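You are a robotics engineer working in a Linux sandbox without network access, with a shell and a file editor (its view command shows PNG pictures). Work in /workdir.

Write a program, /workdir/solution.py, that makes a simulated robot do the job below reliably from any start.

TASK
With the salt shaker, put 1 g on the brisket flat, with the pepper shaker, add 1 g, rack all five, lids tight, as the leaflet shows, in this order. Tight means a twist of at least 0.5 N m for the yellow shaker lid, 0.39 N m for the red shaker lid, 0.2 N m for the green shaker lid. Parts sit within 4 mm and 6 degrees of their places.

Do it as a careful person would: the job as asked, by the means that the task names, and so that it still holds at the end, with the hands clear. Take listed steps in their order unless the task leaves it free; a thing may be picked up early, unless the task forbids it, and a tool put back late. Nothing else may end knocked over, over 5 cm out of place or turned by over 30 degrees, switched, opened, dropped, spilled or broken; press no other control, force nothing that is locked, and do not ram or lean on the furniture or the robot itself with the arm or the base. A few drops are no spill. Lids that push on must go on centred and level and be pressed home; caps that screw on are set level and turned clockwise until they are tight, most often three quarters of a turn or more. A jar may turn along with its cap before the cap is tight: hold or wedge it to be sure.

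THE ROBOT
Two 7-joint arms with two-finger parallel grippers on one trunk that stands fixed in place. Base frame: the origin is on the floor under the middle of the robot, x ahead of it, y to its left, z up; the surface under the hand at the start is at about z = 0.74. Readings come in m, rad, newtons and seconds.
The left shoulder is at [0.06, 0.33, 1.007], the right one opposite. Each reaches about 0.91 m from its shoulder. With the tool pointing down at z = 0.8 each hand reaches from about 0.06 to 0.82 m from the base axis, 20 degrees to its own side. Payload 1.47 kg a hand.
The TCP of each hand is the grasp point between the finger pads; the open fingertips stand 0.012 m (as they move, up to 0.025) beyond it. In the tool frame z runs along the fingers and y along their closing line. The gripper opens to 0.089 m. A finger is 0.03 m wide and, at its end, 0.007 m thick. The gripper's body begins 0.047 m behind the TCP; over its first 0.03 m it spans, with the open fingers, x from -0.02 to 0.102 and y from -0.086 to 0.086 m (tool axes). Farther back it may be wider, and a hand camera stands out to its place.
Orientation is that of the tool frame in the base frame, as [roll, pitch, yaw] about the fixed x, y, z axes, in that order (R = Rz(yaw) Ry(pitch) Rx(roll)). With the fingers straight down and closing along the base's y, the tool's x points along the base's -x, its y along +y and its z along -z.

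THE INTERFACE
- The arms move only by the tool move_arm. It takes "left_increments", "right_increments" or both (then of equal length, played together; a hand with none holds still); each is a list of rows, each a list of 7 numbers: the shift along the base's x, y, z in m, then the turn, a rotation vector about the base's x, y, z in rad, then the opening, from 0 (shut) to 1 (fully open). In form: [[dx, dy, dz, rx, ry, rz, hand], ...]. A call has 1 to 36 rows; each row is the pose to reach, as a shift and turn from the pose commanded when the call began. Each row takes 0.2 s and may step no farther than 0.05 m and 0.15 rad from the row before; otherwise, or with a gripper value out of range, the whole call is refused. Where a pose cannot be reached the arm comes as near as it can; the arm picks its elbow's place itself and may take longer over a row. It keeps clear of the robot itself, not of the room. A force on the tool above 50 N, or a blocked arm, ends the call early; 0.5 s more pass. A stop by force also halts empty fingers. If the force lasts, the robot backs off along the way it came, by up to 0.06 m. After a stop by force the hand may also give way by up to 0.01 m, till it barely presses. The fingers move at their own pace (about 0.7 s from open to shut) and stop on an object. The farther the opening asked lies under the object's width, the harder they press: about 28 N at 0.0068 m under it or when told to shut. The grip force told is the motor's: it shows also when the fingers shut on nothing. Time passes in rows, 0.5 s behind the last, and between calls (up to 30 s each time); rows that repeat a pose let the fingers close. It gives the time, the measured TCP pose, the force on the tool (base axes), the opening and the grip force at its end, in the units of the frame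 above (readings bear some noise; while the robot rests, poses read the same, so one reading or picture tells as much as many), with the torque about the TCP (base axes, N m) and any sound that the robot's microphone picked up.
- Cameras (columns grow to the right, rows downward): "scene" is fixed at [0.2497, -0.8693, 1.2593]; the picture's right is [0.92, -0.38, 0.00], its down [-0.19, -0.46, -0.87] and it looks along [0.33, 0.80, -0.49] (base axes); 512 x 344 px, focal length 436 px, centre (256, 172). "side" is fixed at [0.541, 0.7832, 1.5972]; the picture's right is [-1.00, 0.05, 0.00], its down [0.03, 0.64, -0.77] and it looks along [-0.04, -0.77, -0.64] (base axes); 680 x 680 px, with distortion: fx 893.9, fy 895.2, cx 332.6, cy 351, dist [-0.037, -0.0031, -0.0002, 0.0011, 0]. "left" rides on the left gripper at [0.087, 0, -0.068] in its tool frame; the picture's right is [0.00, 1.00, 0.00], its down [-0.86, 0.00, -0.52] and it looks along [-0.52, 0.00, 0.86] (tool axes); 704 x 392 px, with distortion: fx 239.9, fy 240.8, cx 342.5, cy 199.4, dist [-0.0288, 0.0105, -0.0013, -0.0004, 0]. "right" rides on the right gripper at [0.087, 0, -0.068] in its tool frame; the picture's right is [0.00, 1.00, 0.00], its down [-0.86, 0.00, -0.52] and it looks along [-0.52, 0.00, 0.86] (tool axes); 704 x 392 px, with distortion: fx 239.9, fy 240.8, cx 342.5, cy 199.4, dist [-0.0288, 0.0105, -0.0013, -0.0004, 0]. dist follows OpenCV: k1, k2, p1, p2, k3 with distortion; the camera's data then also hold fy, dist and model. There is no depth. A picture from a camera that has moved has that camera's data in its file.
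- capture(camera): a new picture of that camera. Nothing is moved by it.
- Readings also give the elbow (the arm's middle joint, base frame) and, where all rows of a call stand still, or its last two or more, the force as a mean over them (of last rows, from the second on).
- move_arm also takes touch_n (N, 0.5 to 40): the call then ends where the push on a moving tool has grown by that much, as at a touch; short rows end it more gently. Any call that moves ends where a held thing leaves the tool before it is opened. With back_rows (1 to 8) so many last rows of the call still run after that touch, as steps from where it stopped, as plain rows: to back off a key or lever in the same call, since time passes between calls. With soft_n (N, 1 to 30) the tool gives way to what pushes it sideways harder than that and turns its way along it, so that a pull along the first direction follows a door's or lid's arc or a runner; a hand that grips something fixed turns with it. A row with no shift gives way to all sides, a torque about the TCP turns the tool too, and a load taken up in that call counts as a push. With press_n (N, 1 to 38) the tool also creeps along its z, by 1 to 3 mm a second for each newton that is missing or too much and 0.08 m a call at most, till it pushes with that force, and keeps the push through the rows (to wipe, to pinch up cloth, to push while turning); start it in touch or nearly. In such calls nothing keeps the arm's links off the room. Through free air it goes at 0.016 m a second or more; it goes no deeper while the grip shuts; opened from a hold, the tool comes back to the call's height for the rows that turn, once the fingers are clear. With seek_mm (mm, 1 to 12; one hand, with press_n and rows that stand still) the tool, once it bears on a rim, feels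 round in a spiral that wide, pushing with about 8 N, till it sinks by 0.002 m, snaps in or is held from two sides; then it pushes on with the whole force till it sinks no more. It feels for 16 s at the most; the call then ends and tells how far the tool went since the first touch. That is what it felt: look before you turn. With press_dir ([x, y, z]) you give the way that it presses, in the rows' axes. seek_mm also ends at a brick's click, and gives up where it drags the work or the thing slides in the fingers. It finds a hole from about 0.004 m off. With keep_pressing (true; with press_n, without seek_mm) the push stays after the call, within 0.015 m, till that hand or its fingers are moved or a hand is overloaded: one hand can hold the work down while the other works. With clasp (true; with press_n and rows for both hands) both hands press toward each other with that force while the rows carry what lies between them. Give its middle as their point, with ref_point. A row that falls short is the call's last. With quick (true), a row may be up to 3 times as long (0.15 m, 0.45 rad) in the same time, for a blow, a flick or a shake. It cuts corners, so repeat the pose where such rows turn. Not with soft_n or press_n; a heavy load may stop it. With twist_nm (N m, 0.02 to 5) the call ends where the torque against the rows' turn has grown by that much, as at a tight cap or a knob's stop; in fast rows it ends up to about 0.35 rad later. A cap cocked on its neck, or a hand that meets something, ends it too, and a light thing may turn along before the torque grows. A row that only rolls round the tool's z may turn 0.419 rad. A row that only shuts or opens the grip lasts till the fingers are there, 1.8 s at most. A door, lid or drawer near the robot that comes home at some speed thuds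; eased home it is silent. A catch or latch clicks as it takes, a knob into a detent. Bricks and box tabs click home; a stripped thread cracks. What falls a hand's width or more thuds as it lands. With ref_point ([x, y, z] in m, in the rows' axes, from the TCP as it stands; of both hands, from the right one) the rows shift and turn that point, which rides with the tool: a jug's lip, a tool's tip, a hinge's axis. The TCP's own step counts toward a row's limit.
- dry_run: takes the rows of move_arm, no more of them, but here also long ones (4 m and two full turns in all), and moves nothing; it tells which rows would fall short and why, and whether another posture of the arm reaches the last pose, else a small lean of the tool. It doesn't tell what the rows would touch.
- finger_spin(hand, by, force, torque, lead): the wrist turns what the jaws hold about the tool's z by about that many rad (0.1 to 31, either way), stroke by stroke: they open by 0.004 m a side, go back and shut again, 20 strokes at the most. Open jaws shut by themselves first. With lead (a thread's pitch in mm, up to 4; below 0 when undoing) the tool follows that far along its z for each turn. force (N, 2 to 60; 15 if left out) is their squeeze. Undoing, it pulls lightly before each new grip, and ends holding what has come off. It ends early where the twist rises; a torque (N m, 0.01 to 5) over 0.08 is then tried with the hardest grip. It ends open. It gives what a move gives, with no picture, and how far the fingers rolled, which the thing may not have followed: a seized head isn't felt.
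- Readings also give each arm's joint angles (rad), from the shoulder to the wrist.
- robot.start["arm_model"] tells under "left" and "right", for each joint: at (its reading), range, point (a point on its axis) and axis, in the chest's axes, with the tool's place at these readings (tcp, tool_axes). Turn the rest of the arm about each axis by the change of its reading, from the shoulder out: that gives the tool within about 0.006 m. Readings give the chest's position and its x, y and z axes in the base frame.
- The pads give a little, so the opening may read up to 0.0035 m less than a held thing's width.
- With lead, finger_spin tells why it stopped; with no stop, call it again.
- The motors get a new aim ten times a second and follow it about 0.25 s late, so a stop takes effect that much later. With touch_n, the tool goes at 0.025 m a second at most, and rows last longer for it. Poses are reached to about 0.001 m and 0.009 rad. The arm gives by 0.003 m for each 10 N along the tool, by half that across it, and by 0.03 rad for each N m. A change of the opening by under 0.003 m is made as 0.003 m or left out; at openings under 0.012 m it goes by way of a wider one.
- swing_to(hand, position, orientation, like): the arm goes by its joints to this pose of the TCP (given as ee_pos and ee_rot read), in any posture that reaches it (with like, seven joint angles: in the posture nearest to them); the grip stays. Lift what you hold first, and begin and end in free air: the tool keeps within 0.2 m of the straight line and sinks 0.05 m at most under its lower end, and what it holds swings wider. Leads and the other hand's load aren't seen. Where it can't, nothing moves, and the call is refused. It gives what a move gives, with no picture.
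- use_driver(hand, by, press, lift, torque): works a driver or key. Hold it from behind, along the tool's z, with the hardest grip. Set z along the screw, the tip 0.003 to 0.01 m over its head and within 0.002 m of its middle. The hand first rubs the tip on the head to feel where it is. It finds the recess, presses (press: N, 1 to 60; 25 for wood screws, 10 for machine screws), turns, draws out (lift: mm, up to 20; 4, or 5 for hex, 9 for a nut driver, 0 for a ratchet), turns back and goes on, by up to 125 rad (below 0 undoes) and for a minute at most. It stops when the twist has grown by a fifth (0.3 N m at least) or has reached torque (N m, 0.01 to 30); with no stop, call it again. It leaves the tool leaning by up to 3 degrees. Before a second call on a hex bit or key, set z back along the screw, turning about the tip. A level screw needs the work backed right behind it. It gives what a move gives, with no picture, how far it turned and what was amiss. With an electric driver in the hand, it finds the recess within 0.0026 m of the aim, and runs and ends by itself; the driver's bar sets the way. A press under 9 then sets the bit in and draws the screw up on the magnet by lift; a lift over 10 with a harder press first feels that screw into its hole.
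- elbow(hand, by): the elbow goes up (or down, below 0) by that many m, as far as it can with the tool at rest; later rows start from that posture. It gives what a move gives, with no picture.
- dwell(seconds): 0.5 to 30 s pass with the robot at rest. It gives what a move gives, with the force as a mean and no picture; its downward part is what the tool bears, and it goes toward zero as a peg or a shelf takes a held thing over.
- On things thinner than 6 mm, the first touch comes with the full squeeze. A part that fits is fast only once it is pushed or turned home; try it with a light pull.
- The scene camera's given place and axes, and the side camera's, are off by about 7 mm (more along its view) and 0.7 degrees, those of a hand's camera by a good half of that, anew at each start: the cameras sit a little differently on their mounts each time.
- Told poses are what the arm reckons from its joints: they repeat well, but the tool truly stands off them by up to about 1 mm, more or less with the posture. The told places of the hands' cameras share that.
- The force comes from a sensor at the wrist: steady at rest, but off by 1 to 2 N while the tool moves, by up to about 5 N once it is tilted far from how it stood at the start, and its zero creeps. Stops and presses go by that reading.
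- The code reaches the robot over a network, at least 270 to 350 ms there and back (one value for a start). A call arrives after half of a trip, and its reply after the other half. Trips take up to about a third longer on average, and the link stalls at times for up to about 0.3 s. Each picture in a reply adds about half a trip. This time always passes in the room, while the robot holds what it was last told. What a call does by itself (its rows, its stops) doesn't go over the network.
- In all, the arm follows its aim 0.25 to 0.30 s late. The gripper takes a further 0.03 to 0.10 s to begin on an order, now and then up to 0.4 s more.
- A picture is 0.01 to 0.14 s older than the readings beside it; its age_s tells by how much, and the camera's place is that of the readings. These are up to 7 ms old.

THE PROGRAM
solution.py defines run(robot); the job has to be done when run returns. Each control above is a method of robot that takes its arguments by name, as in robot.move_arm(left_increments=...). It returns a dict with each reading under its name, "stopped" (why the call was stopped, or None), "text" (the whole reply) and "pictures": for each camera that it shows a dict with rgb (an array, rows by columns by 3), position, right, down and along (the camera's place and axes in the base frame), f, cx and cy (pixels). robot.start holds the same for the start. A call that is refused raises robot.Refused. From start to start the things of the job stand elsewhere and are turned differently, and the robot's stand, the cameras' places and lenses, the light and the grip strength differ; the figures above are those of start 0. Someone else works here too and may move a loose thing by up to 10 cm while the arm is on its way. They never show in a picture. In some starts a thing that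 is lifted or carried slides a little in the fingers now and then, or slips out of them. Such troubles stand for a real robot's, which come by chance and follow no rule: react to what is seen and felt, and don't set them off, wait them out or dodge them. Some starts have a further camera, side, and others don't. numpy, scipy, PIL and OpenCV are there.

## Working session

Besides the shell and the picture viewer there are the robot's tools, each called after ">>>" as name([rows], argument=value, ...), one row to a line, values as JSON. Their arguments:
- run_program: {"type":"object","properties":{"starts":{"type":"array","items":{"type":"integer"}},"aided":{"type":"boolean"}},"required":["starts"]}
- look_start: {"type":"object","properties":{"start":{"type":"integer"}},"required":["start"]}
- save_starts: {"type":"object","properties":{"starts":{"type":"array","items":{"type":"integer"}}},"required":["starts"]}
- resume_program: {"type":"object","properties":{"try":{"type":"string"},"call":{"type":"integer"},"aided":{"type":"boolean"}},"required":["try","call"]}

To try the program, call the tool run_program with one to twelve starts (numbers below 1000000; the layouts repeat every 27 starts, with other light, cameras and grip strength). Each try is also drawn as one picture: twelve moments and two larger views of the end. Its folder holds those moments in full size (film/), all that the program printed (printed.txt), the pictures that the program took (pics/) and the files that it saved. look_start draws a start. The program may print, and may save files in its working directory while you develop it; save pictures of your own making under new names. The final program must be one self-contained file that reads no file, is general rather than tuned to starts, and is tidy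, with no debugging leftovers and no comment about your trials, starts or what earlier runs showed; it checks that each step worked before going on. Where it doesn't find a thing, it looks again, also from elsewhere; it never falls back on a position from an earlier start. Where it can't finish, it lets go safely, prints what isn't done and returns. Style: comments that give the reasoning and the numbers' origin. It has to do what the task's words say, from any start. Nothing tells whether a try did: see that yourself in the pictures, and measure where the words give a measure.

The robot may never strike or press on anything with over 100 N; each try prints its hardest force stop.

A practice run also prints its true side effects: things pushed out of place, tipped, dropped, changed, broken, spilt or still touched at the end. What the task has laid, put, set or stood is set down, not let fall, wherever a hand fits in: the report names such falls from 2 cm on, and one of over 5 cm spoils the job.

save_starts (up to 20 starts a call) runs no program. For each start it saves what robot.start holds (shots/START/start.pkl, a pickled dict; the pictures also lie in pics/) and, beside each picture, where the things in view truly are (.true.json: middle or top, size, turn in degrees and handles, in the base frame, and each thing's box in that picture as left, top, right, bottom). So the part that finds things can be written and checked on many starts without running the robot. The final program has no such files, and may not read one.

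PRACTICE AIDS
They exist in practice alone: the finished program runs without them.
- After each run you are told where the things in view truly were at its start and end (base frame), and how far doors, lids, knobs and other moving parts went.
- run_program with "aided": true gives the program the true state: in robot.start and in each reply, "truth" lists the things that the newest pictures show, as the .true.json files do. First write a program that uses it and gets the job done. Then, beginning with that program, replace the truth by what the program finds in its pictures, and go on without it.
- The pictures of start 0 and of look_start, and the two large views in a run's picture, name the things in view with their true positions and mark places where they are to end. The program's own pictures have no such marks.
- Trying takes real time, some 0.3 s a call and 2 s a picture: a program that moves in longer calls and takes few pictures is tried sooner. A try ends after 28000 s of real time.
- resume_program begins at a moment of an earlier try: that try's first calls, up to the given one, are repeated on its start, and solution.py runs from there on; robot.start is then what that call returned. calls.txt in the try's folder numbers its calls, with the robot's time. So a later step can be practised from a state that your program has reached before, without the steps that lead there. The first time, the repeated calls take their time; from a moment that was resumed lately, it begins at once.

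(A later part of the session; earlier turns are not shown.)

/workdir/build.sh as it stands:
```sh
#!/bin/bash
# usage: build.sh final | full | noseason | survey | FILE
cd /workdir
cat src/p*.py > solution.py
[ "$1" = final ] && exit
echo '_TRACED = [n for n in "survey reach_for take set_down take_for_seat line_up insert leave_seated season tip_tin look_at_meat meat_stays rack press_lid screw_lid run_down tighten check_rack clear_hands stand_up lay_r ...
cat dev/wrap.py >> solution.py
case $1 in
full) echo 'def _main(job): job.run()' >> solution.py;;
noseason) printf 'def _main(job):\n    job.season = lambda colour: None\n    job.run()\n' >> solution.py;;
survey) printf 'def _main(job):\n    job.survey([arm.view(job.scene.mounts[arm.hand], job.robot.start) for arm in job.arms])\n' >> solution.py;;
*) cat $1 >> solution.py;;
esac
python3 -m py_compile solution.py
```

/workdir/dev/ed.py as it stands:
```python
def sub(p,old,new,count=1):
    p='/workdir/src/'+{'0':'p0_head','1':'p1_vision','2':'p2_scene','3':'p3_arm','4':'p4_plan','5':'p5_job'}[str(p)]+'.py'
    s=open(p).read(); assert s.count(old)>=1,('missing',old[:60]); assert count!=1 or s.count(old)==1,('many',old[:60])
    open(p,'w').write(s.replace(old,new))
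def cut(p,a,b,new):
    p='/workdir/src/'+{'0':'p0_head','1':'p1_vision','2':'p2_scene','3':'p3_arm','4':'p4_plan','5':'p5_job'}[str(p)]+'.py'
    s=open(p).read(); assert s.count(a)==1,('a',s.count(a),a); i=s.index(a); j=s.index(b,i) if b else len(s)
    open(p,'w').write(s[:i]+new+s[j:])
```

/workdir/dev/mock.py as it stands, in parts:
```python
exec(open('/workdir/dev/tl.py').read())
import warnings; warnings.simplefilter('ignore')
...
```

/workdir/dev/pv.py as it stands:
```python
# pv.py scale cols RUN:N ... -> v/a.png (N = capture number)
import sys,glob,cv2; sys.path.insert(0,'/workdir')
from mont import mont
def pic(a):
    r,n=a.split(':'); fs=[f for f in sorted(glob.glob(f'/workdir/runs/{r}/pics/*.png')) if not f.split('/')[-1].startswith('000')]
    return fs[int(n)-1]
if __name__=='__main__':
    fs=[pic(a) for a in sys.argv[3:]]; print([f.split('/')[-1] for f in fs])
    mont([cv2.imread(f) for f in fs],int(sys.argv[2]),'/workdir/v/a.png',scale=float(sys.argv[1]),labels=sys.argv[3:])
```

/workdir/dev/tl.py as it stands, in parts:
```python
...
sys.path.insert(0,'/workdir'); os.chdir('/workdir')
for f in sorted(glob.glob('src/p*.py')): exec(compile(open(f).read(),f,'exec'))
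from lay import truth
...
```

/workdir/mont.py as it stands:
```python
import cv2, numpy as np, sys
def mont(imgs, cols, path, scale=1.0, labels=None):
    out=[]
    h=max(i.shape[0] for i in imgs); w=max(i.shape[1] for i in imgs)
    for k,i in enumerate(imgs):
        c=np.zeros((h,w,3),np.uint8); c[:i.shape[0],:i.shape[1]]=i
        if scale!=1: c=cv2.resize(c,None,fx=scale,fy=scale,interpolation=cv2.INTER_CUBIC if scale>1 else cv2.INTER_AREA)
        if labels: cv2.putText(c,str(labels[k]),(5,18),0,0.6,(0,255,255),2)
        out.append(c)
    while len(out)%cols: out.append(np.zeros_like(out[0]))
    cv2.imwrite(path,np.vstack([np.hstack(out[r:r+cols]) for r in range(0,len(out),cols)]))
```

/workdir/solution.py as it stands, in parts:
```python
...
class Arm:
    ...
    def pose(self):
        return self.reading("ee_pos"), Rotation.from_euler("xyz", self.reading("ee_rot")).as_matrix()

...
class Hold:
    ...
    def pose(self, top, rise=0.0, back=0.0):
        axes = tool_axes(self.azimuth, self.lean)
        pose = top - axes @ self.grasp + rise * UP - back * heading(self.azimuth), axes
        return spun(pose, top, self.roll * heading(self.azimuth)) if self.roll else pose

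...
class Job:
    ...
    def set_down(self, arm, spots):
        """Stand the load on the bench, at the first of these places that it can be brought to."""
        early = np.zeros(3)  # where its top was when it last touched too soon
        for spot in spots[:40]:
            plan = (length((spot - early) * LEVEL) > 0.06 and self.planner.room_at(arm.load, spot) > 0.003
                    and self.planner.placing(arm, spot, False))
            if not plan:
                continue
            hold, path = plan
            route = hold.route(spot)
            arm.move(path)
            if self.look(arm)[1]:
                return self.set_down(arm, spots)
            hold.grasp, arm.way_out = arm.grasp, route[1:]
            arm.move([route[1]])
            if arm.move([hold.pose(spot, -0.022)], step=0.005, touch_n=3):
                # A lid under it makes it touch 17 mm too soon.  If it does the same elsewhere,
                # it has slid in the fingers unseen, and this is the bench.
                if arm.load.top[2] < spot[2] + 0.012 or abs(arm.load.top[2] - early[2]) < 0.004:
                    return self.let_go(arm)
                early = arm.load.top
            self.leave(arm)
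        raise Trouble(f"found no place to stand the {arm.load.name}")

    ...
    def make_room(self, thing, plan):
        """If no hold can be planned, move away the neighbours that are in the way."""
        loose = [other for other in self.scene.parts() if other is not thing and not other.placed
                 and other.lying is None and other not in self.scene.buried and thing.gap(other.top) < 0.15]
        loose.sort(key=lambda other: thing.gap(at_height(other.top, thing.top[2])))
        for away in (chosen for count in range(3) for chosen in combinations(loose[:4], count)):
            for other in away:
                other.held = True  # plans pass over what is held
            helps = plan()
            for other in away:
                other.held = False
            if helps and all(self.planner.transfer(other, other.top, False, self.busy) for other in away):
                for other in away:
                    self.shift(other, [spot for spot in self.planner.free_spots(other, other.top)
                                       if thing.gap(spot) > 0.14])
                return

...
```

```bash
cd /workdir && grep -v "swin\|capture\|meat_s" runs/039_start300/log.txt | sed -n '/> stand_up/,$p' | cut -c1-200 | head -70
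```

```text
> stand_up thyme shaker t547
> make_room thyme shaker _ t547
< turning (Hold(left lean 0 az 267 roll 22 ret 0.0 cost 4.31),_,_,_,4.660) cpu 2.9
> lay_round thyme shaker t547
< turning (Hold(left lean 0 az 267 roll 22 ret 0.0 cost 4.31),_,_,_,4.660) cpu 2.8
> take_lying Hold(left lean 0 az 267 roll 22 ret 0.0 cost 4.31) t547
  77 move r n2 t578.8 p[520.1,-99.9,1020.3] F[0.1,0.1,-0.3] M[0.01,0.03,0.03] w88.8    
  79 move r n2 t583.4 p[359.7,-550.3,1060.3] F[0.3,0.1,-0.2] M[0.0,0.07,0.01] w88.8    
  81 move l n6 t588.0 p[760.1,175.6,830.0] F[0.2,0.6,0.4] M[-0.08,0.05,-0.03] w64.0    
  82 move l n15 t591.9 p[780.6,172.8,775.9] F[0.2,0.5,0.5] M[-0.06,0.06,-0.02] w64.0 {'touch_n': 4}   
  83 move l n1 t593.9 p[779.9,172.5,777.0] F[0.2,0.8,0.6] M[-0.11,0.03,-0.05] w43.2    
  84 move l n8 t596.3 p[702.1,177.4,969.3] F[-0.2,1.0,0.0] M[-0.14,0.02,-0.05] w43.2    
  see_load False off [-15.9,-0.0,8.0] err ('[0.3,-37.0,-57.9]', 80)
  look  gr.l[-1,-2,1] re.l[-0,-2,0] bl.l[-0,-1,0] wh.l[-0,-1,1] | load gr.s[0,-37,-58]tilt80 dgrasp[0.0,0.0,0.0] cpu 0.2
< take_lying left cpu 0.4
  86 move l n10 t600.0 p[669.2,255.5,823.2] F[-0.1,0.9,-0.1] M[-0.15,-0.01,0.0] w42.8    
  87 move l n12 t603.1 p[669.9,255.2,780.6] F[0.5,0.8,0.9] M[-0.09,0.06,0.0] w42.8 {'touch_n': 3} stopped in row 11 (left hand): the force on the tool changed by as much as was asked; the commanded po
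  88 move l n1 t604.4 p[669.9,255.2,780.5] F[0.4,0.7,0.7] M[-0.1,0.06,0.0] w57.6    
  89 move l n9 t607.0 p[668.5,254.6,986.4] F[0.0,0.9,0.6] M[-0.13,0.0,0.0] w57.6    
> take_lying Hold(left lean -15 az 267 roll 0 ret 0.0 cost 0.00) t607
  91 move l n6 t611.2 p[669.0,262.0,826.1] F[0.1,0.7,1.1] M[-0.14,0.03,0.01] w63.6    
  92 move l n12 t614.5 p[669.6,261.7,775.1] F[0.2,0.7,1.0] M[-0.14,0.04,0.01] w63.6 {'touch_n': 4}   
  93 move l n1 t616.2 p[669.6,261.7,775.2] F[-0.2,0.9,1.0] M[-0.17,0.01,0.01] w43.6    
  94 move l n8 t618.7 p[668.9,261.4,984.1] F[0.1,0.8,0.3] M[-0.15,0.02,0.0] w43.6    
  see_load False off [-4.8,0.0,6.8] err ('[-2.0,-31.3,-47.9]', 91)
  look  ye.l[-0,-2,0] | load gr.s[-2,-31,-48]tilt91 dgrasp[0.0,0.0,0.0] cpu 0.2
< take_lying left cpu 0.2
> set_down left _ t619
< placing (Hold(left lean 75 az 22 roll 0 ret 0.07 cost 2.35),_) cpu 0.3
  97 move l n30 t627.8 p[569.0,219.4,964.3] F[-0.2,0.7,1.0] M[-0.11,0.22,-0.1] w43.6    
  see_load False off [-4.8,0.0,6.8] err ('[-1.5,-3.0,-20.1]', 2)
  look  gr.l[-2,-2,1] re.r[-3,-1,0] | load gr.s[-2,-3,-20]tilt2 dgrasp[0.0,0.0,0.0] cpu 0.2
  99 move l n5 t630.4 p[634.2,245.5,862.5] F[-0.2,0.7,1.1] M[-0.11,0.24,-0.08] w43.6    
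  100 move l n18 t634.7 p[633.6,245.8,790.4] F[-0.2,0.9,2.1] M[-0.08,0.19,-0.06] w43.2 {'touch_n': 3} stopped in row 17 (left hand): the force on the tool changed by as much as was asked; the commande
  101 move l n1 t636.0 p[633.5,245.5,790.2] F[-0.1,0.6,1.5] M[-0.1,0.21,-0.07] w58.4    
  102 move l n8 t638.4 p[568.7,218.7,965.1] F[-0.3,0.5,1.4] M[-0.08,0.18,-0.07] w58.4    
> rack green t638
> take_for_seat thyme shaker t638
< transfer Hold(left lean 25 az -38 roll 0 ret 0.0 cost 0.24) cpu 1.1
> take thyme shaker _ t638
> reach_for thyme shaker _ t638
< transfer Hold(left lean 25 az -38 roll 0 ret 0.0 cost 0.24) cpu 1.1
  104 move l n2 t646.8 p[642.7,251.8,965.2] F[0.4,0.9,0.3] M[-0.1,0.07,-0.06] w88.4    
  look  gr.l[-1,-1,1] re.l[-0,-1,0] ye.l[-1,-1,0] bl.l[-0,-0,0] re.r[-1,-0,0] ye.r[-1,-0,-0] bl.r[-1,1,0] wh.r[-1,-0,0] gr.s[-0,-1,-0] re.s[-0,0,0] ye.s[-1,-1,-0]  cpu 0.2
  106 move l n4 t649.0 p[641.1,253.7,881.5] F[0.3,0.6,0.5] M[-0.06,0.07,-0.04] w58.4    
  look  gr.l[-1,-1,1] re.l[-0,-1,0] ye.l[-1,-1,0] bl.l[0,-0,0] ye.r[-1,-0,-0] wh.r[-1,0,0] gr.s[-0,-1,-0]  cpu 0.2
  108 move l n14 t653.3 p[641.9,253.3,827.6] F[0.1,0.9,0.9] M[-0.09,0.06,-0.05] w58.4 {'touch_n': 4}   
< reach_for Hold(left lean 25 az -38 roll 0 ret 0.0 cost 0.24) cpu 1.5
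  109 move l n1 t655.3 p[641.8,253.3,827.9] F[0.0,1.0,0.8] M[-0.09,0.04,-0.05] w42.0    
  110 move l n7 t657.5 p[641.0,254.4,965.3] F[0.4,0.6,-0.1] M[-0.05,0.08,-0.04] w42.0    
  look  gr.l[-1,-1,1] re.l[-1,-1,0] ye.l[-1,-1,0] bl.l[-0,-0,0] re.r[-1,0,0] ye.r[-2,-0,-0] bl.r[-1,1,0] wh.r[-1,-0,0] re.s[-0,0,0] | load gr.s[-1,-1,0]tilt1 dgrasp[0.2,-0.1,0.1] cpu 0.2
< take left cpu 1.7
< take_for_seat left cpu 2.9
> insert left t658
> line_up left t658
< placing (Hold(left lean 25 az -34 roll 0 ret 0.07 cost 0.24),_) cpu 0.1
  113 move l n11 t661.6 p[647.9,-66.0,964.5] F[-0.2,0.7,0.1] M[-0.07,0.02,-0.03] w42.0    
  look  gr.l[-2,-2,1] ye.l[-2,-2,0] gr.r[-2,-1,0] re.r[-2,-0,0] bl.s[-1,-1,0] | load gr.s[-2,-1,-0] dgrasp[-0.4,-0.4,-0.2] cpu 0.2
< line_up Hold(left lean 25 az -34 roll 0 ret 0.07 cost 0.24) cpu 0.3
  115 move l n7 t664.7 p[706.3,-106.1,870.1] F[0.1,0.8,0.2] M[-0.07,0.06,-0.04] w42.0    
  116 move l n2 t666.0 p[706.0,-105.6,866.5] F[0.2,1.0,0.0] M[-0.11,0.06,-0.06] w42.0    
  117 move l n13 t669.1 p[706.3,-105.9,840.0] F[0.4,0.5,0.8] M[-0.06,0.06,-0.04] w42.0 {'touch_n': 3} stopped in row 12 (left hand): the force on the tool changed by as much as was asked; the commande
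< insert Hold(left lean 25 az -34 roll 0 ret 0.07 cost 0.24) cpu 0.3
> leave_seated left t669
  118 move l n1 t670.4 p[706.3,-105.9,839.9] F[0.3,0.6,0.9] M[-0.05,0.08,-0.03] w58.4    
  119 move l n8 t673.0 p[647.2,-66.5,965.2] F[0.1,0.8,0.5] M[-0.09,0.03,-0.04] w58.4    
  look  gr.l[-1,-2,1] ye.l[-1,-2,0] re.r[-2,-1,0] bl.r[-1,-1,0] wh.r[-1,-1,0] gr.s[-1,-1,-0]  cpu 0.2
> reach_for green lid _ t673
< transfer Hold(left lean 25 az -16 roll 0 ret 0.0 cost 0.00) cpu 1.6
  122 move l n2 t678.0 p[753.5,125.3,964.8] F[-0.2,0.9,1.1] M[-0.1,0.06,-0.05] w88.8    
```

```bash
cd /workdir && cat > /tmp/e3.py <<'E'
exec(open('/workdir/dev/ed.py').read())
sub(5,"hold.pose(spot, -0.022)","hold.pose(spot, -0.026)")
sub(5,'''        """If no hold can be planned, move away the neighbours that are in the way."""''','''        """If no hold can be planned, move away the neighbours that are in the way and can be taken."""''')
E
python3 /tmp/e3.py; ./build.sh final; python3 -m py_compile solution.py; awk 'length>120' solution.py | wc -l; diff solution_v1.py solution.py; (OMP_NUM_THREADS=1 timeout 200 python3 dev/mock.py 15 16 > /tmp/a.txt 2>&1 & OMP_NUM_THREADS=1 timeout 200 python3 dev/mock.py 19 20 > /tmp/b.txt 2>&1; wait); cat /tmp/a.txt /tmp/b.txt | cut -c1-300; cp solution.py solution_v2.py; md5sum solution.py
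```

```text
0
695a696
>         self.buried = []  # the lids that a fallen shaker lies on
753c754,758
<         missing = [thing.name for thing in lost if not (fallen and self._find_fallen(views, thing, lost))]
---
>         lying = [thing for thing in lost if fallen and self._find_fallen(views, thing, lost)]
>         # A lid under a fallen shaker shows too little of its outline; it is looked for once that is gone.
>         self.buried = [thing for thing in lost if thing.kind == "lid" and thing.top is not None
>                        and any(shaker.gap(thing.top) < thing.radius + 0.01 for shaker in lying)]
>         missing = [thing.name for thing in lost if thing not in lying + self.buried]
1133,1137c1138,1144
< # Holds on a lying shaker: the camera's side (degrees from the sieve), the lean, the pads' distance from the
< # sieve.  To stand it up, the wrist has to be over the sieve's end, so that it ends up above the bench.
< RIGHTING_HOLDS = [(0, -25, 0.045), (0, -25, 0.033), (0, -15, 0.04),
<                   (180, 45, 0.045), (180, 45, 0.033), (180, 35, 0.033)]
< TURNING_HOLDS = list(product((0, 180), (0, 25, -20, 40), (0.048, 0.03, 0.068)))
---
> # Holds on a lying shaker: the camera's side (degrees from the sieve), the lean, the roll about the shaker's
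> # axis, the pads' distance from the sieve.  To stand it up, the wrist has to be over the sieve's end, so that
> # it ends up above the bench.
> RIGHTING_HOLDS = [(0, -25, 0, 0.045), (0, -25, 0, 0.033), (0, -15, 0, 0.04),
>                   (180, 45, 0, 0.045), (180, 45, 0, 0.033), (180, 35, 0, 0.033)]
> # A roll of 22 degrees brings the wrist 0.09 m nearer, and still leaves the lower finger room over the bench.
> TURNING_HOLDS = list(product((0, 180), (0, 25, -20, 40, 55), (0, 22, -22), (0.048, 0.03, 0.065, 0.08)))
1153c1160
<     """A way to hold an upright thing at some place, and to come and go."""
---
>     """A way to hold a thing at some place, and to come and go."""
1161a1169
>     roll: float = 0.0  # about the axis of a shaker that lies
1165c1173,1174
<         return top - axes @ self.grasp + rise * UP - back * heading(self.azimuth), axes
---
>         pose = top - axes @ self.grasp + rise * UP - back * heading(self.azimuth), axes
>         return spun(pose, top, self.roll * heading(self.azimuth)) if self.roll else pose
1321,1326c1330,1337
<         for arm, (side, lean, depth) in product(self.arms, kinds):
<             azimuth, lean = facing + side * DEG, lean * DEG
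<             # With the axis 11 mm behind the tips, the pads' corners stay 4 mm over the bench.
<             grasp = (fingertip(2 * shaker.radius) - 0.011) * UP + depth * heading(facing) @ tool_axes(azimuth, lean)
<             hold = Hold(arm, shaker, lean, azimuth, grasp, 0.0, False, 0.0)
<             hold.cost = self._lying_cost(hold, top)
---
>         for arm, (side, lean, roll, depth) in product(self.arms, kinds):
>             azimuth, lean, roll = facing + side * DEG, lean * DEG, roll * DEG
>             # The tips pass its axis by 11 mm, or by as much as leaves the 8 mm thick fingers 3 mm over the bench.
>             room = (shaker.radius - 0.003 - (shaker.radius + 0.008) * abs(np.sin(roll))) / np.cos(roll)
>             past = min(0.011, (room - PAD_HALF * abs(np.sin(lean))) / np.cos(lean))
>             grasp = (fingertip(2 * shaker.radius) - past) * UP + depth * heading(facing) @ tool_axes(azimuth, lean)
>             hold = Hold(arm, shaker, lean, azimuth, grasp, 0.0, False, 0.0, roll)
>             hold.cost = self._lying_cost(hold, top) + 200 * (0.011 - past)  # a shallow grip is less sure
1352c1363
<                 place = replace(pick, azimuth=pick.azimuth + swing)
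---
>                 place = replace(pick, azimuth=pick.azimuth + swing, roll=0.0)
1640c1651
<             if arm.move([hold.pose(spot, -0.022)], step=0.005, touch_n=3):
---
>             if arm.move([hold.pose(spot, -0.026)], step=0.005, touch_n=3):
1658c1669
<         """If no hold can be planned, move away the neighbours that are in the way."""
---
>         """If no hold can be planned, move away the neighbours that are in the way and can be taken."""
1660c1671
<                  and other.lying is None and thing.gap(other.top) < 0.15]
---
>                  and other.lying is None and other not in self.scene.buried and thing.gap(other.top) < 0.15]
1668c1679
<             if helps:
---
>             if helps and all(self.planner.transfer(other, other.top, False, self.busy) for other in away):
15 t976 cpu47 side_:sals/r55/c3.0 side_:sals/r55/c3.0 placi:sals/r55/c3.0 side_:peps/r55/c2.7 side_:peps/r55/c2.7 ['unreached set_down/move [ 0.4425 -0.1045  0.7676]']
16 t969 cpu53  ['unreached set_down/move [ 0.4112 -0.0697  0.7817]', 'unreached set_down/move [ 0.463  -0.3131  0.7667]']
19 t965 cpu50 trans:grel/r15/c3.2 trans:grel/r15/c3.2 ['unreached set_down/move [ 0.4037 -0.2627  0.7717]']
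20 t1007 cpu60 NONE-transfer(thyme shaker) trans:grel/r35/c2.7 trans:grel/r35/c2.7 []
2794a7f960d01ccd4cba8b06555d6c2c  solution.py
```

```bash
cd /workdir && sed 's#src/p\*.py#src_v1/p*.py#' dev/tl.py > /tmp/tl_v1.py && sed 's#/workdir/dev/tl.py#/tmp/tl_v1.py#' dev/mock.py > /tmp/mock_v1.py && (OMP_NUM_THREADS=1 timeout 200 python3 /tmp/mock_v1.py 16 16 > /tmp/a.txt 2>&1 & OMP_NUM_THREADS=1 timeout 200 python3 /tmp/mock_v1.py 19 15 > /tmp/b.txt 2>&1; wait); cat /tmp/a.txt /tmp/b.txt | cut -c1-300; grep -l "out of reach" runs/03[0-9]*/log.txt | head
```

```text
16 t969 cpu61  ['unreached set_down/move [ 0.4112 -0.0697  0.7802]']
16 t969 cpu67  ['unreached set_down/move [ 0.4112 -0.0697  0.7802]']
19 t965 cpu70 trans:grel/r15/c3.2 trans:grel/r15/c3.2 ['unreached set_down/move [ 0.4037 -0.2627  0.7707]']
15 t976 cpu73 side_:sals/r55/c3.0 side_:sals/r55/c3.0 placi:sals/r55/c3.0 side_:peps/r55/c2.7 side_:peps/r55/c2.7 []
runs/032_start275/log.txt
runs/032_start284/log.txt
```

>>> run_program(starts=[312,313,314,315,316,317,318,319,320,321,322,323], aided=false)

```text
start 312: the program ran to its end; ended at 1162 s after 554 calls; force stops 0; side effects: none; picture: runs/040_start312/film.png
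truly, at the start (base frame, m): salt shaker middle [0.547, -0.069, 0.787], turned -73.0 degrees; brisket flat middle [0.539, -0.317, 0.761]; pepper shaker middle [0.516, -0.153, 0.787], turned -90.0 degrees; spice caddy middle [0.67, -0.052, 0.757], turned -90.0 degrees; garlic shaker middle [0.435, 0.031, 0.79], turned 33.0 degrees; paprika shaker middle [0.638, 0.121, 0.79], turned -69.0 degrees; thyme shaker middle [0.847, 0.238, 0.79], turned -87.0 degrees; white shaker lid middle [0.53, 0.125, 0.748], turned -90.0 degrees; black shaker lid middle [0.574, 0.197, 0.748], turned -90.0 degrees; yellow shaker lid middle [0.742, 0.216, 0.748], turned -98.0 degrees; red shaker lid middle [0.652, 0.229, 0.748], turned -113.0 degrees; green shaker lid middle [0.759, 0.141, 0.748], turned -105.0 degrees; small sheet pan middle [0.546, -0.315, 0.749], turned -89.0 degrees; skewer crown middle [0.615, 0.43, 0.757], turned -90.0 degrees; steel skewer middle [0.715, 0.356, 0.818], turned -90.0 degrees
truly, at the end (base frame, m): salt shaker middle [0.634, -0.012, 0.799], turned -78.0 degrees; brisket flat middle [0.539, -0.317, 0.761]; pepper shaker middle [0.634, -0.092, 0.799], turned -100.0 degrees; spice caddy middle [0.669, -0.052, 0.757], turned -90.0 degrees; garlic shaker middle [0.705, 0.023, 0.802], turned -174.0 degrees; paprika shaker middle [0.706, -0.052, 0.802], turned 101.0 degrees; thyme shaker middle [0.705, -0.126, 0.802], turned 42.0 degrees; white shaker lid middle [0.634, -0.012, 0.842], turned -70.0 degrees; black shaker lid middle [0.634, -0.092, 0.842], turned -141.0 degrees; yellow shaker lid middle [0.705, 0.023, 0.847], turned -82.0 degrees; red shaker lid middle [0.706, -0.052, 0.847], turned -111.0 degrees; green shaker lid middle [0.705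, -0.126, 0.847], turned -37.0 degrees; charcoal basket middle [0.432, -0.605, 0.77], turned 0.0 degrees; charcoal briquette middle [0.398, -0.737, 0.754], turned -87.0 degrees; charcoal briquette middle [0.471, -0.737, 0.754], turned -92.0 degrees; smoker lid middle [0.61, -0.662, 0.792], turned -90.0 degrees
Seasoned, racked and capped.

start 313: the program ran to its end; ended at 1122 s after 520 calls; force stops 0; side effects: none; picture: runs/040_start313/film.png
truly, at the start (base frame, m): salt shaker middle [0.412, -0.064, 0.787], turned 3.0 degrees; brisket flat middle [0.661, -0.404, 0.761]; pepper shaker middle [0.466, -0.318, 0.787], turned -159.0 degrees; spice caddy middle [0.69, -0.114, 0.757], turned -108.0 degrees; garlic shaker middle [0.566, 0.234, 0.79], turned -104.0 degrees; paprika shaker middle [0.532, -0.169, 0.79], turned 176.0 degrees; thyme shaker middle [0.876, 0.157, 0.79], turned 151.0 degrees; white shaker lid middle [0.534, 0.011, 0.748], turned -114.0 degrees; black shaker lid middle [0.546, 0.1, 0.748], turned -83.0 degrees; yellow shaker lid middle [0.687, 0.075, 0.748], turned -116.0 degrees; red shaker lid middle [0.667, 0.167, 0.748], turned -82.0 degrees; green shaker lid middle [0.804, 0.073, 0.748], turned -81.0 degrees; small sheet pan middle [0.669, -0.402, 0.749], turned -85.0 degrees; skewer pan middle [0.663, 0.58, 0.752], turned -90.0 degrees; zucchini slice middle [0.648, 0.73, 0.76], turned 7.0 degrees; skewer crown middle [0.665, 0.38, 0.757], turned -90.0 degrees
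truly, at the end (base frame, m): salt shaker middle [0.669, -0.064, 0.799], turned 4.0 degrees; brisket flat middle [0.661, -0.404, 0.761]; pepper shaker middle [0.644, -0.139, 0.799], turned -174.0 degrees; spice caddy middle [0.69, -0.113, 0.757], turned -108.0 degrees; garlic shaker middle [0.748, -0.054, 0.802], turned 49.0 degrees; paprika shaker middle [0.725, -0.125, 0.802], turned -5.0 degrees; thyme shaker middle [0.701, -0.194, 0.802], turned -66.0 degrees; white shaker lid middle [0.669, -0.064, 0.842], turned -111.0 degrees; black shaker lid middle [0.644, -0.139, 0.842], turned -82.0 degrees; yellow shaker lid middle [0.748, -0.054, 0.847], turned -46.0 degrees; red shaker lid middle [0.725, -0.125, 0.847], turned -18.0 degrees; green shaker lid middle [0.701, -0.194, 0.847], turned 1.0 degrees; charcoal basket middle [0.482, -0.655, 0.77], turned 0.0 degrees; charcoal briquette middle [0.448, -0.787, 0.754], turned -87.0 degrees; charcoal briquette middle [0.521, -0.787, 0.754], turned -92.0 degrees; smoker lid middle [0.66, -0.712, 0.792], turned -90.0 degrees
Seasoned, racked and capped.

start 314: the program ran to its end; ended at 1174 s after 550 calls; force stops 0; side effects: none; picture: runs/040_start314/film.png
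truly, at the start (base frame, m): salt shaker middle [0.546, -0.113, 0.787], turned -54.0 degrees; brisket flat middle [0.624, -0.424, 0.761]; pepper shaker middle [0.356, -0.155, 0.787], turned 124.0 degrees; spice caddy middle [0.69, -0.164, 0.757], turned -85.0 degrees; garlic shaker middle [0.442, -0.018, 0.79], turned -162.0 degrees; paprika shaker middle [0.678, 0.017, 0.79], turned 11.0 degrees; thyme shaker middle [0.652, 0.199, 0.79], turned 91.0 degrees; white shaker lid middle [0.522, -0.013, 0.748], turned -73.0 degrees; black shaker lid middle [0.582, 0.113, 0.748], turned -105.0 degrees; yellow shaker lid middle [0.77, 0.111, 0.748], turned -95.0 degrees; red shaker lid middle [0.674, 0.126, 0.748], turned -96.0 degrees; green shaker lid middle [0.77, 0.028, 0.748], turned -90.0 degrees; small sheet pan middle [0.631, -0.422, 0.749], turned -90.0 degrees; skewer crown middle [0.615, 0.33, 0.757], turned -90.0 degrees; steel skewer middle [0.715, 0.256, 0.818], turned -90.0 degrees; steel skewer middle [0.715, 0.318, 0.818], turned -90.0 degrees
truly, at the end (base frame, m): salt shaker middle [0.65, -0.125, 0.799], turned -109.0 degrees; brisket flat middle [0.624, -0.424, 0.761]; pepper shaker middle [0.657, -0.206, 0.799], turned 117.0 degrees; spice caddy middle [0.688, -0.163, 0.757], turned -85.0 degrees; garlic shaker middle [0.719, -0.087, 0.802], turned 21.0 degrees; paprika shaker middle [0.724, -0.159, 0.802], turned -151.0 degrees; thyme shaker middle [0.731, -0.233, 0.802], turned -105.0 degrees; white shaker lid middle [0.65, -0.125, 0.842], turned -44.0 degrees; black shaker lid middle [0.657, -0.206, 0.842], turned -134.0 degrees; yellow shaker lid middle [0.719, -0.087, 0.847], turned -68.0 degrees; red shaker lid middle [0.724, -0.159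, 0.847], turned -6.0 degrees; green shaker lid middle [0.731, -0.233, 0.847], turned -68.0 degrees; charcoal basket middle [0.432, -0.705, 0.77], turned 0.0 degrees; zucchini slice middle [0.598, 0.68, 0.76], turned 7.0 degrees; skewer pan middle [0.613, 0.53, 0.752], turned -90.0 degrees; charcoal briquette middle [0.398, -0.837, 0.754], turned -87.0 degrees
Seasoned, racked and capped.

start 315: the program ran to its end; ended at 1142 s after 523 calls; force stops 0; side effects: none; picture: runs/040_start315/film.png
truly, at the start (base frame, m): salt shaker middle [0.479, -0.113, 0.787], turned 6.0 degrees; brisket flat middle [0.632, -0.335, 0.761]; pepper shaker middle [0.499, 0.069, 0.787], turned -123.0 degrees; spice caddy middle [0.677, -0.083, 0.757], turned -86.0 degrees; garlic shaker middle [0.647, 0.311, 0.79], turned 144.0 degrees; paprika shaker middle [0.413, 0.172, 0.79], turned 159.0 degrees; thyme shaker middle [0.387, 0.023, 0.79], turned 124.0 degrees; white shaker lid middle [0.618, 0.115, 0.748], turned -99.0 degrees; black shaker lid middle [0.532, 0.243, 0.748], turned -83.0 degrees; yellow shaker lid middle [0.737, 0.259, 0.748], turned -72.0 degrees; red shaker lid middle [0.646, 0.197, 0.748], turned -97.0 degrees; green shaker lid middle [0.753, 0.132, 0.748], turned -99.0 degrees; skewer crown middle [0.615, 0.43, 0.757], turned -90.0 degrees; steel skewer middle [0.715, 0.356, 0.818], turned -90.0 degrees; steel skewer middle [0.715, 0.418, 0.818], turned -90.0 degrees; steel skewer middle [0.715, 0.48, 0.818], turned -90.0 degrees
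truly, at the end (base frame, m): salt shaker middle [0.64, -0.044, 0.799], turned 19.0 degrees; brisket flat middle [0.632, -0.335, 0.761]; pepper shaker middle [0.644, -0.124, 0.799], turned -145.0 degrees; spice caddy middle [0.677, -0.083, 0.757], turned -87.0 degrees; garlic shaker middle [0.709, -0.007, 0.802], turned -160.0 degrees; paprika shaker middle [0.712, -0.081, 0.802], turned -32.0 degrees; thyme shaker middle [0.716, -0.154, 0.802], turned -107.0 degrees; white shaker lid middle [0.64, -0.044, 0.842], turned -127.0 degrees; black shaker lid middle [0.644, -0.124, 0.842], turned -81.0 degrees; yellow shaker lid middle [0.709, -0.007, 0.847], turned -94.0 degrees; red shaker lid middle [0.712, -0.081, 0.847], turned 7.0 degrees; green shaker lid middle [0.716, -0.154, 0.847], turned -25.0 degrees; charcoal basket middle [0.432, -0.605, 0.77], turned 0.0 degrees; charcoal briquette middle [0.398, -0.737, 0.754], turned -87.0 degrees; smoker lid middle [0.61, -0.662, 0.792], turned -90.0 degrees; charcoal briquette middle [0.398, -0.811, 0.754], turned -94.0 degrees
Seasoned, racked and capped.

start 316: the program ran to its end; ended at 1214 s after 569 calls; force stops 0; side effects: none; picture: runs/040_start316/film.png
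truly, at the start (base frame, m): salt shaker middle [0.404, -0.257, 0.787], turned 177.0 degrees; brisket flat middle [0.625, -0.422, 0.761]; pepper shaker middle [0.605, 0.032, 0.787], turned -122.0 degrees; spice caddy middle [0.677, -0.163, 0.757], turned -93.0 degrees; garlic shaker middle [0.461, -0.126, 0.79], turned 27.0 degrees; paprika shaker middle [0.434, 0.034, 0.79], turned 0.0 degrees; thyme shaker middle [0.774, 0.099, 0.79], turned 154.0 degrees; white shaker lid middle [0.519, -0.011, 0.748], turned -100.0 degrees; black shaker lid middle [0.564, 0.108, 0.748], turned -88.0 degrees; yellow shaker lid middle [0.735, 0.189, 0.748], turned -81.0 degrees; red shaker lid middle [0.65, 0.156, 0.748], turned -90.0 degrees; green shaker lid middle [0.716, 0.005, 0.748], turned -96.0 degrees; small sheet pan middle [0.633, -0.42, 0.749], turned -83.0 degrees; skewer crown middle [0.615, 0.33, 0.757], turned -90.0 degrees; steel skewer middle [0.715, 0.256, 0.818], turned -90.0 degrees; steel skewer middle [0.715, 0.318, 0.818], turned -90.0 degrees
truly, at the end (base frame, m): salt shaker middle [0.642, -0.122, 0.799], turned -157.0 degrees; brisket flat middle [0.625, -0.422, 0.761]; pepper shaker middle [0.638, -0.201, 0.799], turned -138.0 degrees; spice caddy middle [0.675, -0.163, 0.757], turned -93.0 degrees; garlic shaker middle [0.716, -0.091, 0.802], turned -175.0 degrees; paprika shaker middle [0.712, -0.166, 0.802], turned 160.0 degrees; thyme shaker middle [0.708, -0.238, 0.802], turned -40.0 degrees; white shaker lid middle [0.642, -0.122, 0.842], turned -100.0 degrees; black shaker lid middle [0.638, -0.201, 0.842], turned -131.0 degrees; yellow shaker lid middle [0.716, -0.091, 0.847], turned -126.0 degrees; red shaker lid middle [0.712,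 -0.166, 0.847], turned -23.0 degrees; green shaker lid middle [0.708, -0.238, 0.847], turned -62.0 degrees; charcoal basket middle [0.432, -0.705, 0.77], turned 0.0 degrees; skewer pan middle [0.613, 0.53, 0.752], turned -90.0 degrees; charcoal briquette middle [0.398, -0.837, 0.754], turned -87.0 degrees; smoker lid middle [0.61, -0.762, 0.792], turned -90.0 degrees
Trouble: the garlic shaker slipped out of the fingers
Seasoned, racked and capped.

start 317: the program ran to its end; ended at 1262 s after 608 calls; force stops 0; side effects: none; picture: runs/040_start317/film.png
truly, at the start (base frame, m): salt shaker middle [0.451, -0.144, 0.787], turned 172.0 degrees; brisket flat middle [0.59, -0.454, 0.761]; pepper shaker middle [0.539, -0.191, 0.787], turned -179.0 degrees; spice caddy middle [0.685, -0.144, 0.757], turned -79.0 degrees; garlic shaker middle [0.445, -0.279, 0.79], turned 165.0 degrees; paprika shaker middle [0.482, 0.042, 0.79], turned -93.0 degrees; thyme shaker middle [0.787, 0.181, 0.79], turned -136.0 degrees; white shaker lid middle [0.508, -0.047, 0.748], turned -124.0 degrees; black shaker lid middle [0.579, 0.137, 0.748], turned -90.0 degrees; yellow shaker lid middle [0.743, 0.106, 0.748], turned -91.0 degrees; red shaker lid middle [0.663, 0.094, 0.748], turned -72.0 degrees; green shaker lid middle [0.758, 0.029, 0.748], turned -98.0 degrees; zucchini slice middle [0.598, 0.68, 0.76], turned 7.0 degrees; skewer pan middle [0.613, 0.53, 0.752], turned -90.0 degrees; small sheet pan middle [0.598, -0.452, 0.749], turned -90.0 degrees; skewer crown middle [0.615, 0.33, 0.757], turned -90.0 degrees
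truly, at the end (base frame, m): salt shaker middle [0.64, -0.112, 0.799], turned -164.0 degrees; brisket flat middle [0.59, -0.454, 0.761]; pepper shaker middle [0.657, -0.191, 0.799], turned 178.0 degrees; spice caddy middle [0.684, -0.145, 0.757], turned -80.0 degrees; garlic shaker middle [0.705, -0.065, 0.802], turned -51.0 degrees; paprika shaker middle [0.719, -0.138, 0.802], turned 79.0 degrees; thyme shaker middle [0.732, -0.212, 0.802], turned -38.0 degrees; white shaker lid middle [0.64, -0.112, 0.842], turned -91.0 degrees; black shaker lid middle [0.657, -0.191, 0.842], turned -117.0 degrees; yellow shaker lid middle [0.705, -0.065, 0.847], turned -59.0 degrees; red shaker lid middle [0.719, -0.138, 0.847], turned 6.0 degrees; green shaker lid middle [0.732, -0.212, 0.847], turned -50.0 degrees; charcoal basket middle [0.432, -0.705, 0.77], turned 0.0 degrees; zucchini slice middle [0.598, 0.68, 0.76], turned 7.0 degrees; small sheet pan middle [0.598, -0.452, 0.749], turned -90.0 degrees; skewer pan middle [0.613, 0.53, 0.752], turned -90.0 degrees
Seasoned, racked and capped.

start 318: the program ran to its end; ended at 1191 s after 549 calls; force stops 0; side effects: none; picture: runs/040_start318/film.png
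truly, at the start (base frame, m): salt shaker middle [0.445, 0.011, 0.787], turned -65.0 degrees; brisket flat middle [0.55, -0.393, 0.761]; pepper shaker middle [0.516, -0.133, 0.787], turned -108.0 degrees; spice caddy middle [0.698, -0.11, 0.757], turned -96.0 degrees; garlic shaker middle [0.559, -0.006, 0.79], turned -162.0 degrees; paprika shaker middle [0.42, -0.183, 0.79], turned -55.0 degrees; thyme shaker middle [0.473, 0.207, 0.79], turned 104.0 degrees; white shaker lid middle [0.57, 0.074, 0.748], turned -103.0 degrees; black shaker lid middle [0.563, 0.161, 0.748], turned -85.0 degrees; yellow shaker lid middle [0.779, 0.159, 0.748], turned -97.0 degrees; red shaker lid middle [0.654, 0.085, 0.748], turned -89.0 degrees; green shaker lid middle [0.763, 0.066, 0.748], turned -103.0 degrees; skewer crown middle [0.615, 0.38, 0.757], turned -90.0 degrees; steel skewer middle [0.715, 0.306, 0.818], turned -90.0 degrees; steel skewer middle [0.715, 0.368, 0.818], turned -90.0 degrees; small sheet pan middle [0.558, -0.393, 0.749], turned -96.0 degrees
truly, at the end (base frame, m): salt shaker middle [0.666, -0.067, 0.799], turned -142.0 degrees; brisket flat middle [0.55, -0.393, 0.761]; pepper shaker middle [0.658, -0.146, 0.799], turned -100.0 degrees; spice caddy middle [0.698, -0.109, 0.757], turned -96.0 degrees; garlic shaker middle [0.742, -0.04, 0.802], turned 12.0 degrees; paprika shaker middle [0.733, -0.112, 0.802], turned 96.0 degrees; thyme shaker middle [0.726, -0.186, 0.802], turned -148.0 degrees; white shaker lid middle [0.666, -0.067, 0.842], turned -104.0 degrees; black shaker lid middle [0.658, -0.146, 0.842], turned -127.0 degrees; yellow shaker lid middle [0.742, -0.04, 0.847], turned -65.0 degrees; red shaker lid middle [0.733, -0.112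, 0.847], turned -2.0 degrees; green shaker lid middle [0.726, -0.186, 0.847], turned -1.0 degrees; charcoal basket middle [0.432, -0.655, 0.77], turned 0.0 degrees; charcoal briquette middle [0.398, -0.787, 0.754], turned -87.0 degrees; charcoal briquette middle [0.471, -0.787, 0.754], turned -92.0 degrees; smoker lid middle [0.61, -0.712, 0.792], turned -90.0 degrees
Seasoned, racked and capped.

start 319: the program ran to its end; ended at 1207 s after 534 calls; force stops 0; side effects: none; picture: runs/040_start319/film.png
truly, at the start (base frame, m): salt shaker middle [0.52, -0.05, 0.787], turned -90.0 degrees; brisket flat middle [0.556, -0.345, 0.761]; pepper shaker middle [0.525, -0.138, 0.787], turned -116.0 degrees; spice caddy middle [0.676, -0.067, 0.757], turned -85.0 degrees; garlic shaker middle [0.393, 0.146, 0.79], turned 140.0 degrees; paprika shaker middle [0.496, 0.056, 0.79], turned -100.0 degrees; thyme shaker middle [0.427, -0.02, 0.79], turned -95.0 degrees; white shaker lid middle [0.53, 0.125, 0.748], turned -90.0 degrees; black shaker lid middle [0.577, 0.195, 0.748], turned -91.0 degrees; yellow shaker lid middle [0.664, 0.14, 0.748], turned -94.0 degrees; red shaker lid middle [0.735, 0.205, 0.748], turned -93.0 degrees; green shaker lid middle [0.775, 0.135, 0.748], turned -95.0 degrees; skewer crown middle [0.615, 0.43, 0.757], turned -90.0 degrees; steel skewer middle [0.715, 0.356, 0.818], turned -90.0 degrees; small sheet pan middle [0.564, -0.343, 0.749], turned -85.0 degrees
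truly, at the end (base frame, m): salt shaker middle [0.635, -0.03, 0.799], turned -117.0 degrees; brisket flat middle [0.556, -0.345, 0.761]; pepper shaker middle [0.643, -0.109, 0.799], turned -118.0 degrees; spice caddy middle [0.675, -0.067, 0.757], turned -85.0 degrees; garlic shaker middle [0.704, 0.01, 0.802], turned -78.0 degrees; paprika shaker middle [0.712, -0.064, 0.802], turned 76.0 degrees; thyme shaker middle [0.716, -0.138, 0.802], turned 45.0 degrees; white shaker lid middle [0.635, -0.03, 0.842], turned -76.0 degrees; black shaker lid middle [0.643, -0.109, 0.842], turned -143.0 degrees; yellow shaker lid middle [0.704, 0.01, 0.847], turned -74.0 degrees; red shaker lid middle [0.712, -0.064, 0.847], turned -62.0 degrees; green shaker lid middle [0.716, -0.138, 0.847], turned -21.0 degrees; charcoal basket middle [0.432, -0.605, 0.77], turned 0.0 degrees; charcoal briquette middle [0.398, -0.737, 0.754], turned -87.0 degrees; charcoal briquette middle [0.471, -0.737, 0.754], turned -92.0 degrees; smoker lid middle [0.61, -0.662, 0.792], turned -90.0 degrees
Seasoned, racked and capped.

start 320: the program ran to its end; ended at 1137 s after 529 calls; force stops 0; side effects: none; picture: runs/040_start320/film.png
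truly, at the start (base frame, m): salt shaker middle [0.363, -0.149, 0.787], turned 118.0 degrees; brisket flat middle [0.543, -0.412, 0.761]; pepper shaker middle [0.47, -0.21, 0.787], turned 71.0 degrees; spice caddy middle [0.691, -0.169, 0.757], turned -95.0 degrees; garlic shaker middle [0.533, -0.063, 0.79], turned -78.0 degrees; paprika shaker middle [0.694, 0.132, 0.79], turned 94.0 degrees; thyme shaker middle [0.611, 0.02, 0.79], turned -5.0 degrees; white shaker lid middle [0.439, -0.028, 0.748], turned -74.0 degrees; black shaker lid middle [0.507, 0.16, 0.748], turned -78.0 degrees; yellow shaker lid middle [0.762, 0.116, 0.748], turned -96.0 degrees; red shaker lid middle [0.701, 0.032, 0.748], turned -91.0 degrees; green shaker lid middle [0.77, 0.028, 0.748], turned -90.0 degrees; skewer crown middle [0.615, 0.33, 0.757], turned -90.0 degrees; small sheet pan middle [0.551, -0.411, 0.749], turned -89.0 degrees; steel skewer middle [0.715, 0.256, 0.818], turned -90.0 degrees; steel skewer middle [0.715, 0.318, 0.818], turned -90.0 degrees
truly, at the end (base frame, m): salt shaker middle [0.658, -0.125, 0.799], turned 138.0 degrees; brisket flat middle [0.543, -0.412, 0.761]; pepper shaker middle [0.651, -0.205, 0.799], turned 67.0 degrees; spice caddy middle [0.689, -0.169, 0.757], turned -95.0 degrees; garlic shaker middle [0.733, -0.098, 0.802], turned 94.0 degrees; paprika shaker middle [0.724, -0.172, 0.802], turned -88.0 degrees; thyme shaker middle [0.719, -0.245, 0.802], turned 125.0 degrees; white shaker lid middle [0.658, -0.125, 0.842], turned -63.0 degrees; black shaker lid middle [0.651, -0.205, 0.842], turned -128.0 degrees; yellow shaker lid middle [0.733, -0.098, 0.847], turned -23.0 degrees; red shaker lid middle [0.724, -0.172, 0.847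], turned -4.0 degrees; green shaker lid middle [0.719, -0.245, 0.847], turned 36.0 degrees; charcoal basket middle [0.432, -0.705, 0.77], turned 0.0 degrees; small sheet pan middle [0.551, -0.411, 0.749], turned -89.0 degrees; zucchini slice middle [0.598, 0.68, 0.76], turned 7.0 degrees; skewer pan middle [0.613, 0.53, 0.752], turned -90.0 degrees
Seasoned, racked and capped.

start 321: the program ran to its end; ended at 1232 s after 585 calls; force stops 0; side effects: none; picture: runs/040_start321/film.png
truly, at the start (base frame, m): salt shaker middle [0.524, -0.262, 0.787], turned 35.0 degrees; brisket flat middle [0.557, -0.488, 0.761]; pepper shaker middle [0.42, -0.209, 0.787], turned -177.0 degrees; spice caddy middle [0.691, -0.225, 0.757], turned -86.0 degrees; garlic shaker middle [0.604, 0.161, 0.79], turned -13.0 degrees; paprika shaker middle [0.616, -0.057, 0.79], turned -103.0 degrees; thyme shaker middle [0.702, 0.151, 0.79], turned -177.0 degrees; white shaker lid middle [0.516, -0.055, 0.748], turned -81.0 degrees; black shaker lid middle [0.595, 0.06, 0.748], turned -95.0 degrees; yellow shaker lid middle [0.784, 0.124, 0.748], turned -72.0 degrees; red shaker lid middle [0.682, 0.012, 0.748], turned -103.0 degrees; green shaker lid middle [0.805, 0.001, 0.748], turned -83.0 degrees; small sheet pan middle [0.564, -0.485, 0.749], turned -81.0 degrees; skewer crown middle [0.615, 0.28, 0.757], turned -90.0 degrees; steel skewer middle [0.715, 0.206, 0.818], turned -90.0 degrees; steel skewer middle [0.715, 0.268, 0.818], turned -90.0 degrees
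truly, at the end (base frame, m): salt shaker middle [0.651, -0.188, 0.799], turned 14.0 degrees; brisket flat middle [0.557, -0.488, 0.761]; pepper shaker middle [0.655, -0.268, 0.799], turned 170.0 degrees; spice caddy middle [0.688, -0.227, 0.757], turned -87.0 degrees; garlic shaker middle [0.72, -0.15, 0.802], turned 127.0 degrees; paprika shaker middle [0.724, -0.226, 0.802], turned 76.0 degrees; thyme shaker middle [0.728, -0.298, 0.802], turned -80.0 degrees; white shaker lid middle [0.651, -0.188, 0.842], turned -52.0 degrees; black shaker lid middle [0.655, -0.268, 0.842], turned -126.0 degrees; yellow shaker lid middle [0.72, -0.15, 0.847], turned -110.0 degrees; red shaker lid middle [0.724, -0.226, 0.847], turned -4.0 degrees; green shaker lid middle [0.728, -0.298, 0.847], turned -78.0 degrees; charcoal basket middle [0.432, -0.755, 0.77], turned 0.0 degrees; small sheet pan middle [0.564, -0.485, 0.749], turned -81.0 degrees
Trouble: the salt shaker slipped out of the fingers
Seasoned, racked and capped.

start 322: the program ran to its end; ended at 1100 s after 505 calls; force stops 0; side effects: none; picture: runs/040_start322/film.png
truly, at the start (base frame, m): salt shaker middle [0.526, -0.186, 0.787], turned 138.0 degrees; brisket flat middle [0.56, -0.486, 0.761]; pepper shaker middle [0.55, -0.309, 0.787], turned 161.0 degrees; spice caddy middle [0.697, -0.233, 0.757], turned -91.0 degrees; garlic shaker middle [0.387, -0.106, 0.79], turned -179.0 degrees; paprika shaker middle [0.496, 0.052, 0.79], turned -51.0 degrees; thyme shaker middle [0.706, 0.121, 0.79], turned 5.0 degrees; white shaker lid middle [0.53, -0.075, 0.748], turned -91.0 degrees; black shaker lid middle [0.59, 0.059, 0.748], turned -83.0 degrees; yellow shaker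 lid middle [0.683, -0.062, 0.748], turned -98.0 degrees; red shaker lid middle [0.672, 0.027, 0.748], turned -86.0 degrees; green shaker lid middle [0.765, -0.034, 0.748], turned -86.0 degrees; zucchini slice middle [0.598, 0.63, 0.76], turned 7.0 degrees; skewer pan middle [0.613, 0.48, 0.752], turned -90.0 degrees; small sheet pan middle [0.568, -0.485, 0.749], turned -95.0 degrees; white prep board middle [0.635, 0.705, 0.744], turned -90.0 degrees
truly, at the end (base frame, m): salt shaker middle [0.661, -0.193, 0.799], turned 89.0 degrees; brisket flat middle [0.56, -0.486, 0.761]; pepper shaker middle [0.66, -0.273, 0.799], turned 166.0 degrees; spice caddy middle [0.696, -0.234, 0.757], turned -92.0 degrees; garlic shaker middle [0.733, -0.16, 0.802], turned -34.0 degrees; paprika shaker middle [0.731, -0.234, 0.802], turned 120.0 degrees; thyme shaker middle [0.731, -0.308, 0.802], turned 131.0 degrees; white shaker lid middle [0.661, -0.193, 0.842], turned -122.0 degrees; black shaker lid middle [0.66, -0.273, 0.842], turned -114.0 degrees; yellow shaker lid middle [0.733, -0.16, 0.847], turned -41.0 degrees; red shaker lid middle [0.731, -0.234, 0.847], turned 12.0 degrees; green shaker lid middle [0.731, -0.308, 0.847], turned -46.0 degrees; charcoal basket middle [0.432, -0.755, 0.77], turned 0.0 degrees; small sheet pan middle [0.568, -0.485, 0.749], turned -95.0 degrees; zucchini slice middle [0.598, 0.63, 0.76], turned 7.0 degrees; skewer pan middle [0.613, 0.48, 0.752], turned -90.0 degrees
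Seasoned, racked and capped.

start 323: the program ran to its end; ended at 1271 s after 624 calls; force stops 0; side effects: none; picture: runs/040_start323/film.png
truly, at the start (base frame, m): salt shaker middle [0.42, -0.173, 0.787], turned 56.0 degrees; brisket flat middle [0.594, -0.337, 0.761]; pepper shaker middle [0.509, -0.057, 0.787], turned -162.0 degrees; spice caddy middle [0.673, -0.067, 0.757], turned -72.0 degrees; garlic shaker middle [0.49, 0.056, 0.79], turned -2.0 degrees; paprika shaker middle [0.667, 0.293, 0.79], turned 119.0 degrees; thyme shaker middle [0.663, 0.144, 0.79], turned -31.0 degrees; white shaker lid middle [0.51, 0.122, 0.748], turned -91.0 degrees; black shaker lid middle [0.55, 0.262, 0.748], turned -76.0 degrees; yellow shaker lid middle [0.842, 0.174, 0.748], turned -100.0 degrees; red shaker lid middle [0.661, 0.221, 0.748], turned -73.0 degrees; green shaker lid middle [0.759, 0.146, 0.748], turned -96.0 degrees; small sheet pan middle [0.601, -0.335, 0.749], turned -87.0 degrees; skewer crown middle [0.615, 0.43, 0.757], turned -90.0 degrees; steel skewer middle [0.715, 0.356, 0.818], turned -90.0 degrees
truly, at the end (base frame, m): salt shaker middle [0.625, -0.039, 0.799], turned 54.0 degrees; brisket flat middle [0.594, -0.337, 0.761]; pepper shaker middle [0.65, -0.116, 0.799], turned -175.0 degrees; spice caddy middle [0.671, -0.067, 0.757], turned -72.0 degrees; garlic shaker middle [0.683, 0.015, 0.802], turned 135.0 degrees; paprika shaker middle [0.706, -0.056, 0.802], turned 154.0 degrees; thyme shaker middle [0.727, -0.126, 0.802], turned 110.0 degrees; white shaker lid middle [0.625, -0.039, 0.842], turned -106.0 degrees; black shaker lid middle [0.65, -0.116, 0.842], turned -106.0 degrees; yellow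 shaker lid middle [0.683, 0.015, 0.847], turned -68.0 degrees; red shaker lid middle [0.706, -0.056, 0.847], turned -60.0 degrees; green shaker lid middle [0.727, -0.126, 0.847], turned -24.0 degrees; charcoal basket middle [0.432, -0.605, 0.77], turned 0.0 degrees; charcoal briquette middle [0.398, -0.737, 0.754], turned -87.0 degrees; charcoal briquette middle [0.471, -0.737, 0.754], turned -92.0 degrees; smoker lid middle [0.61, -0.662, 0.792], turned -90.0 degrees
Seasoned, racked and capped.
```

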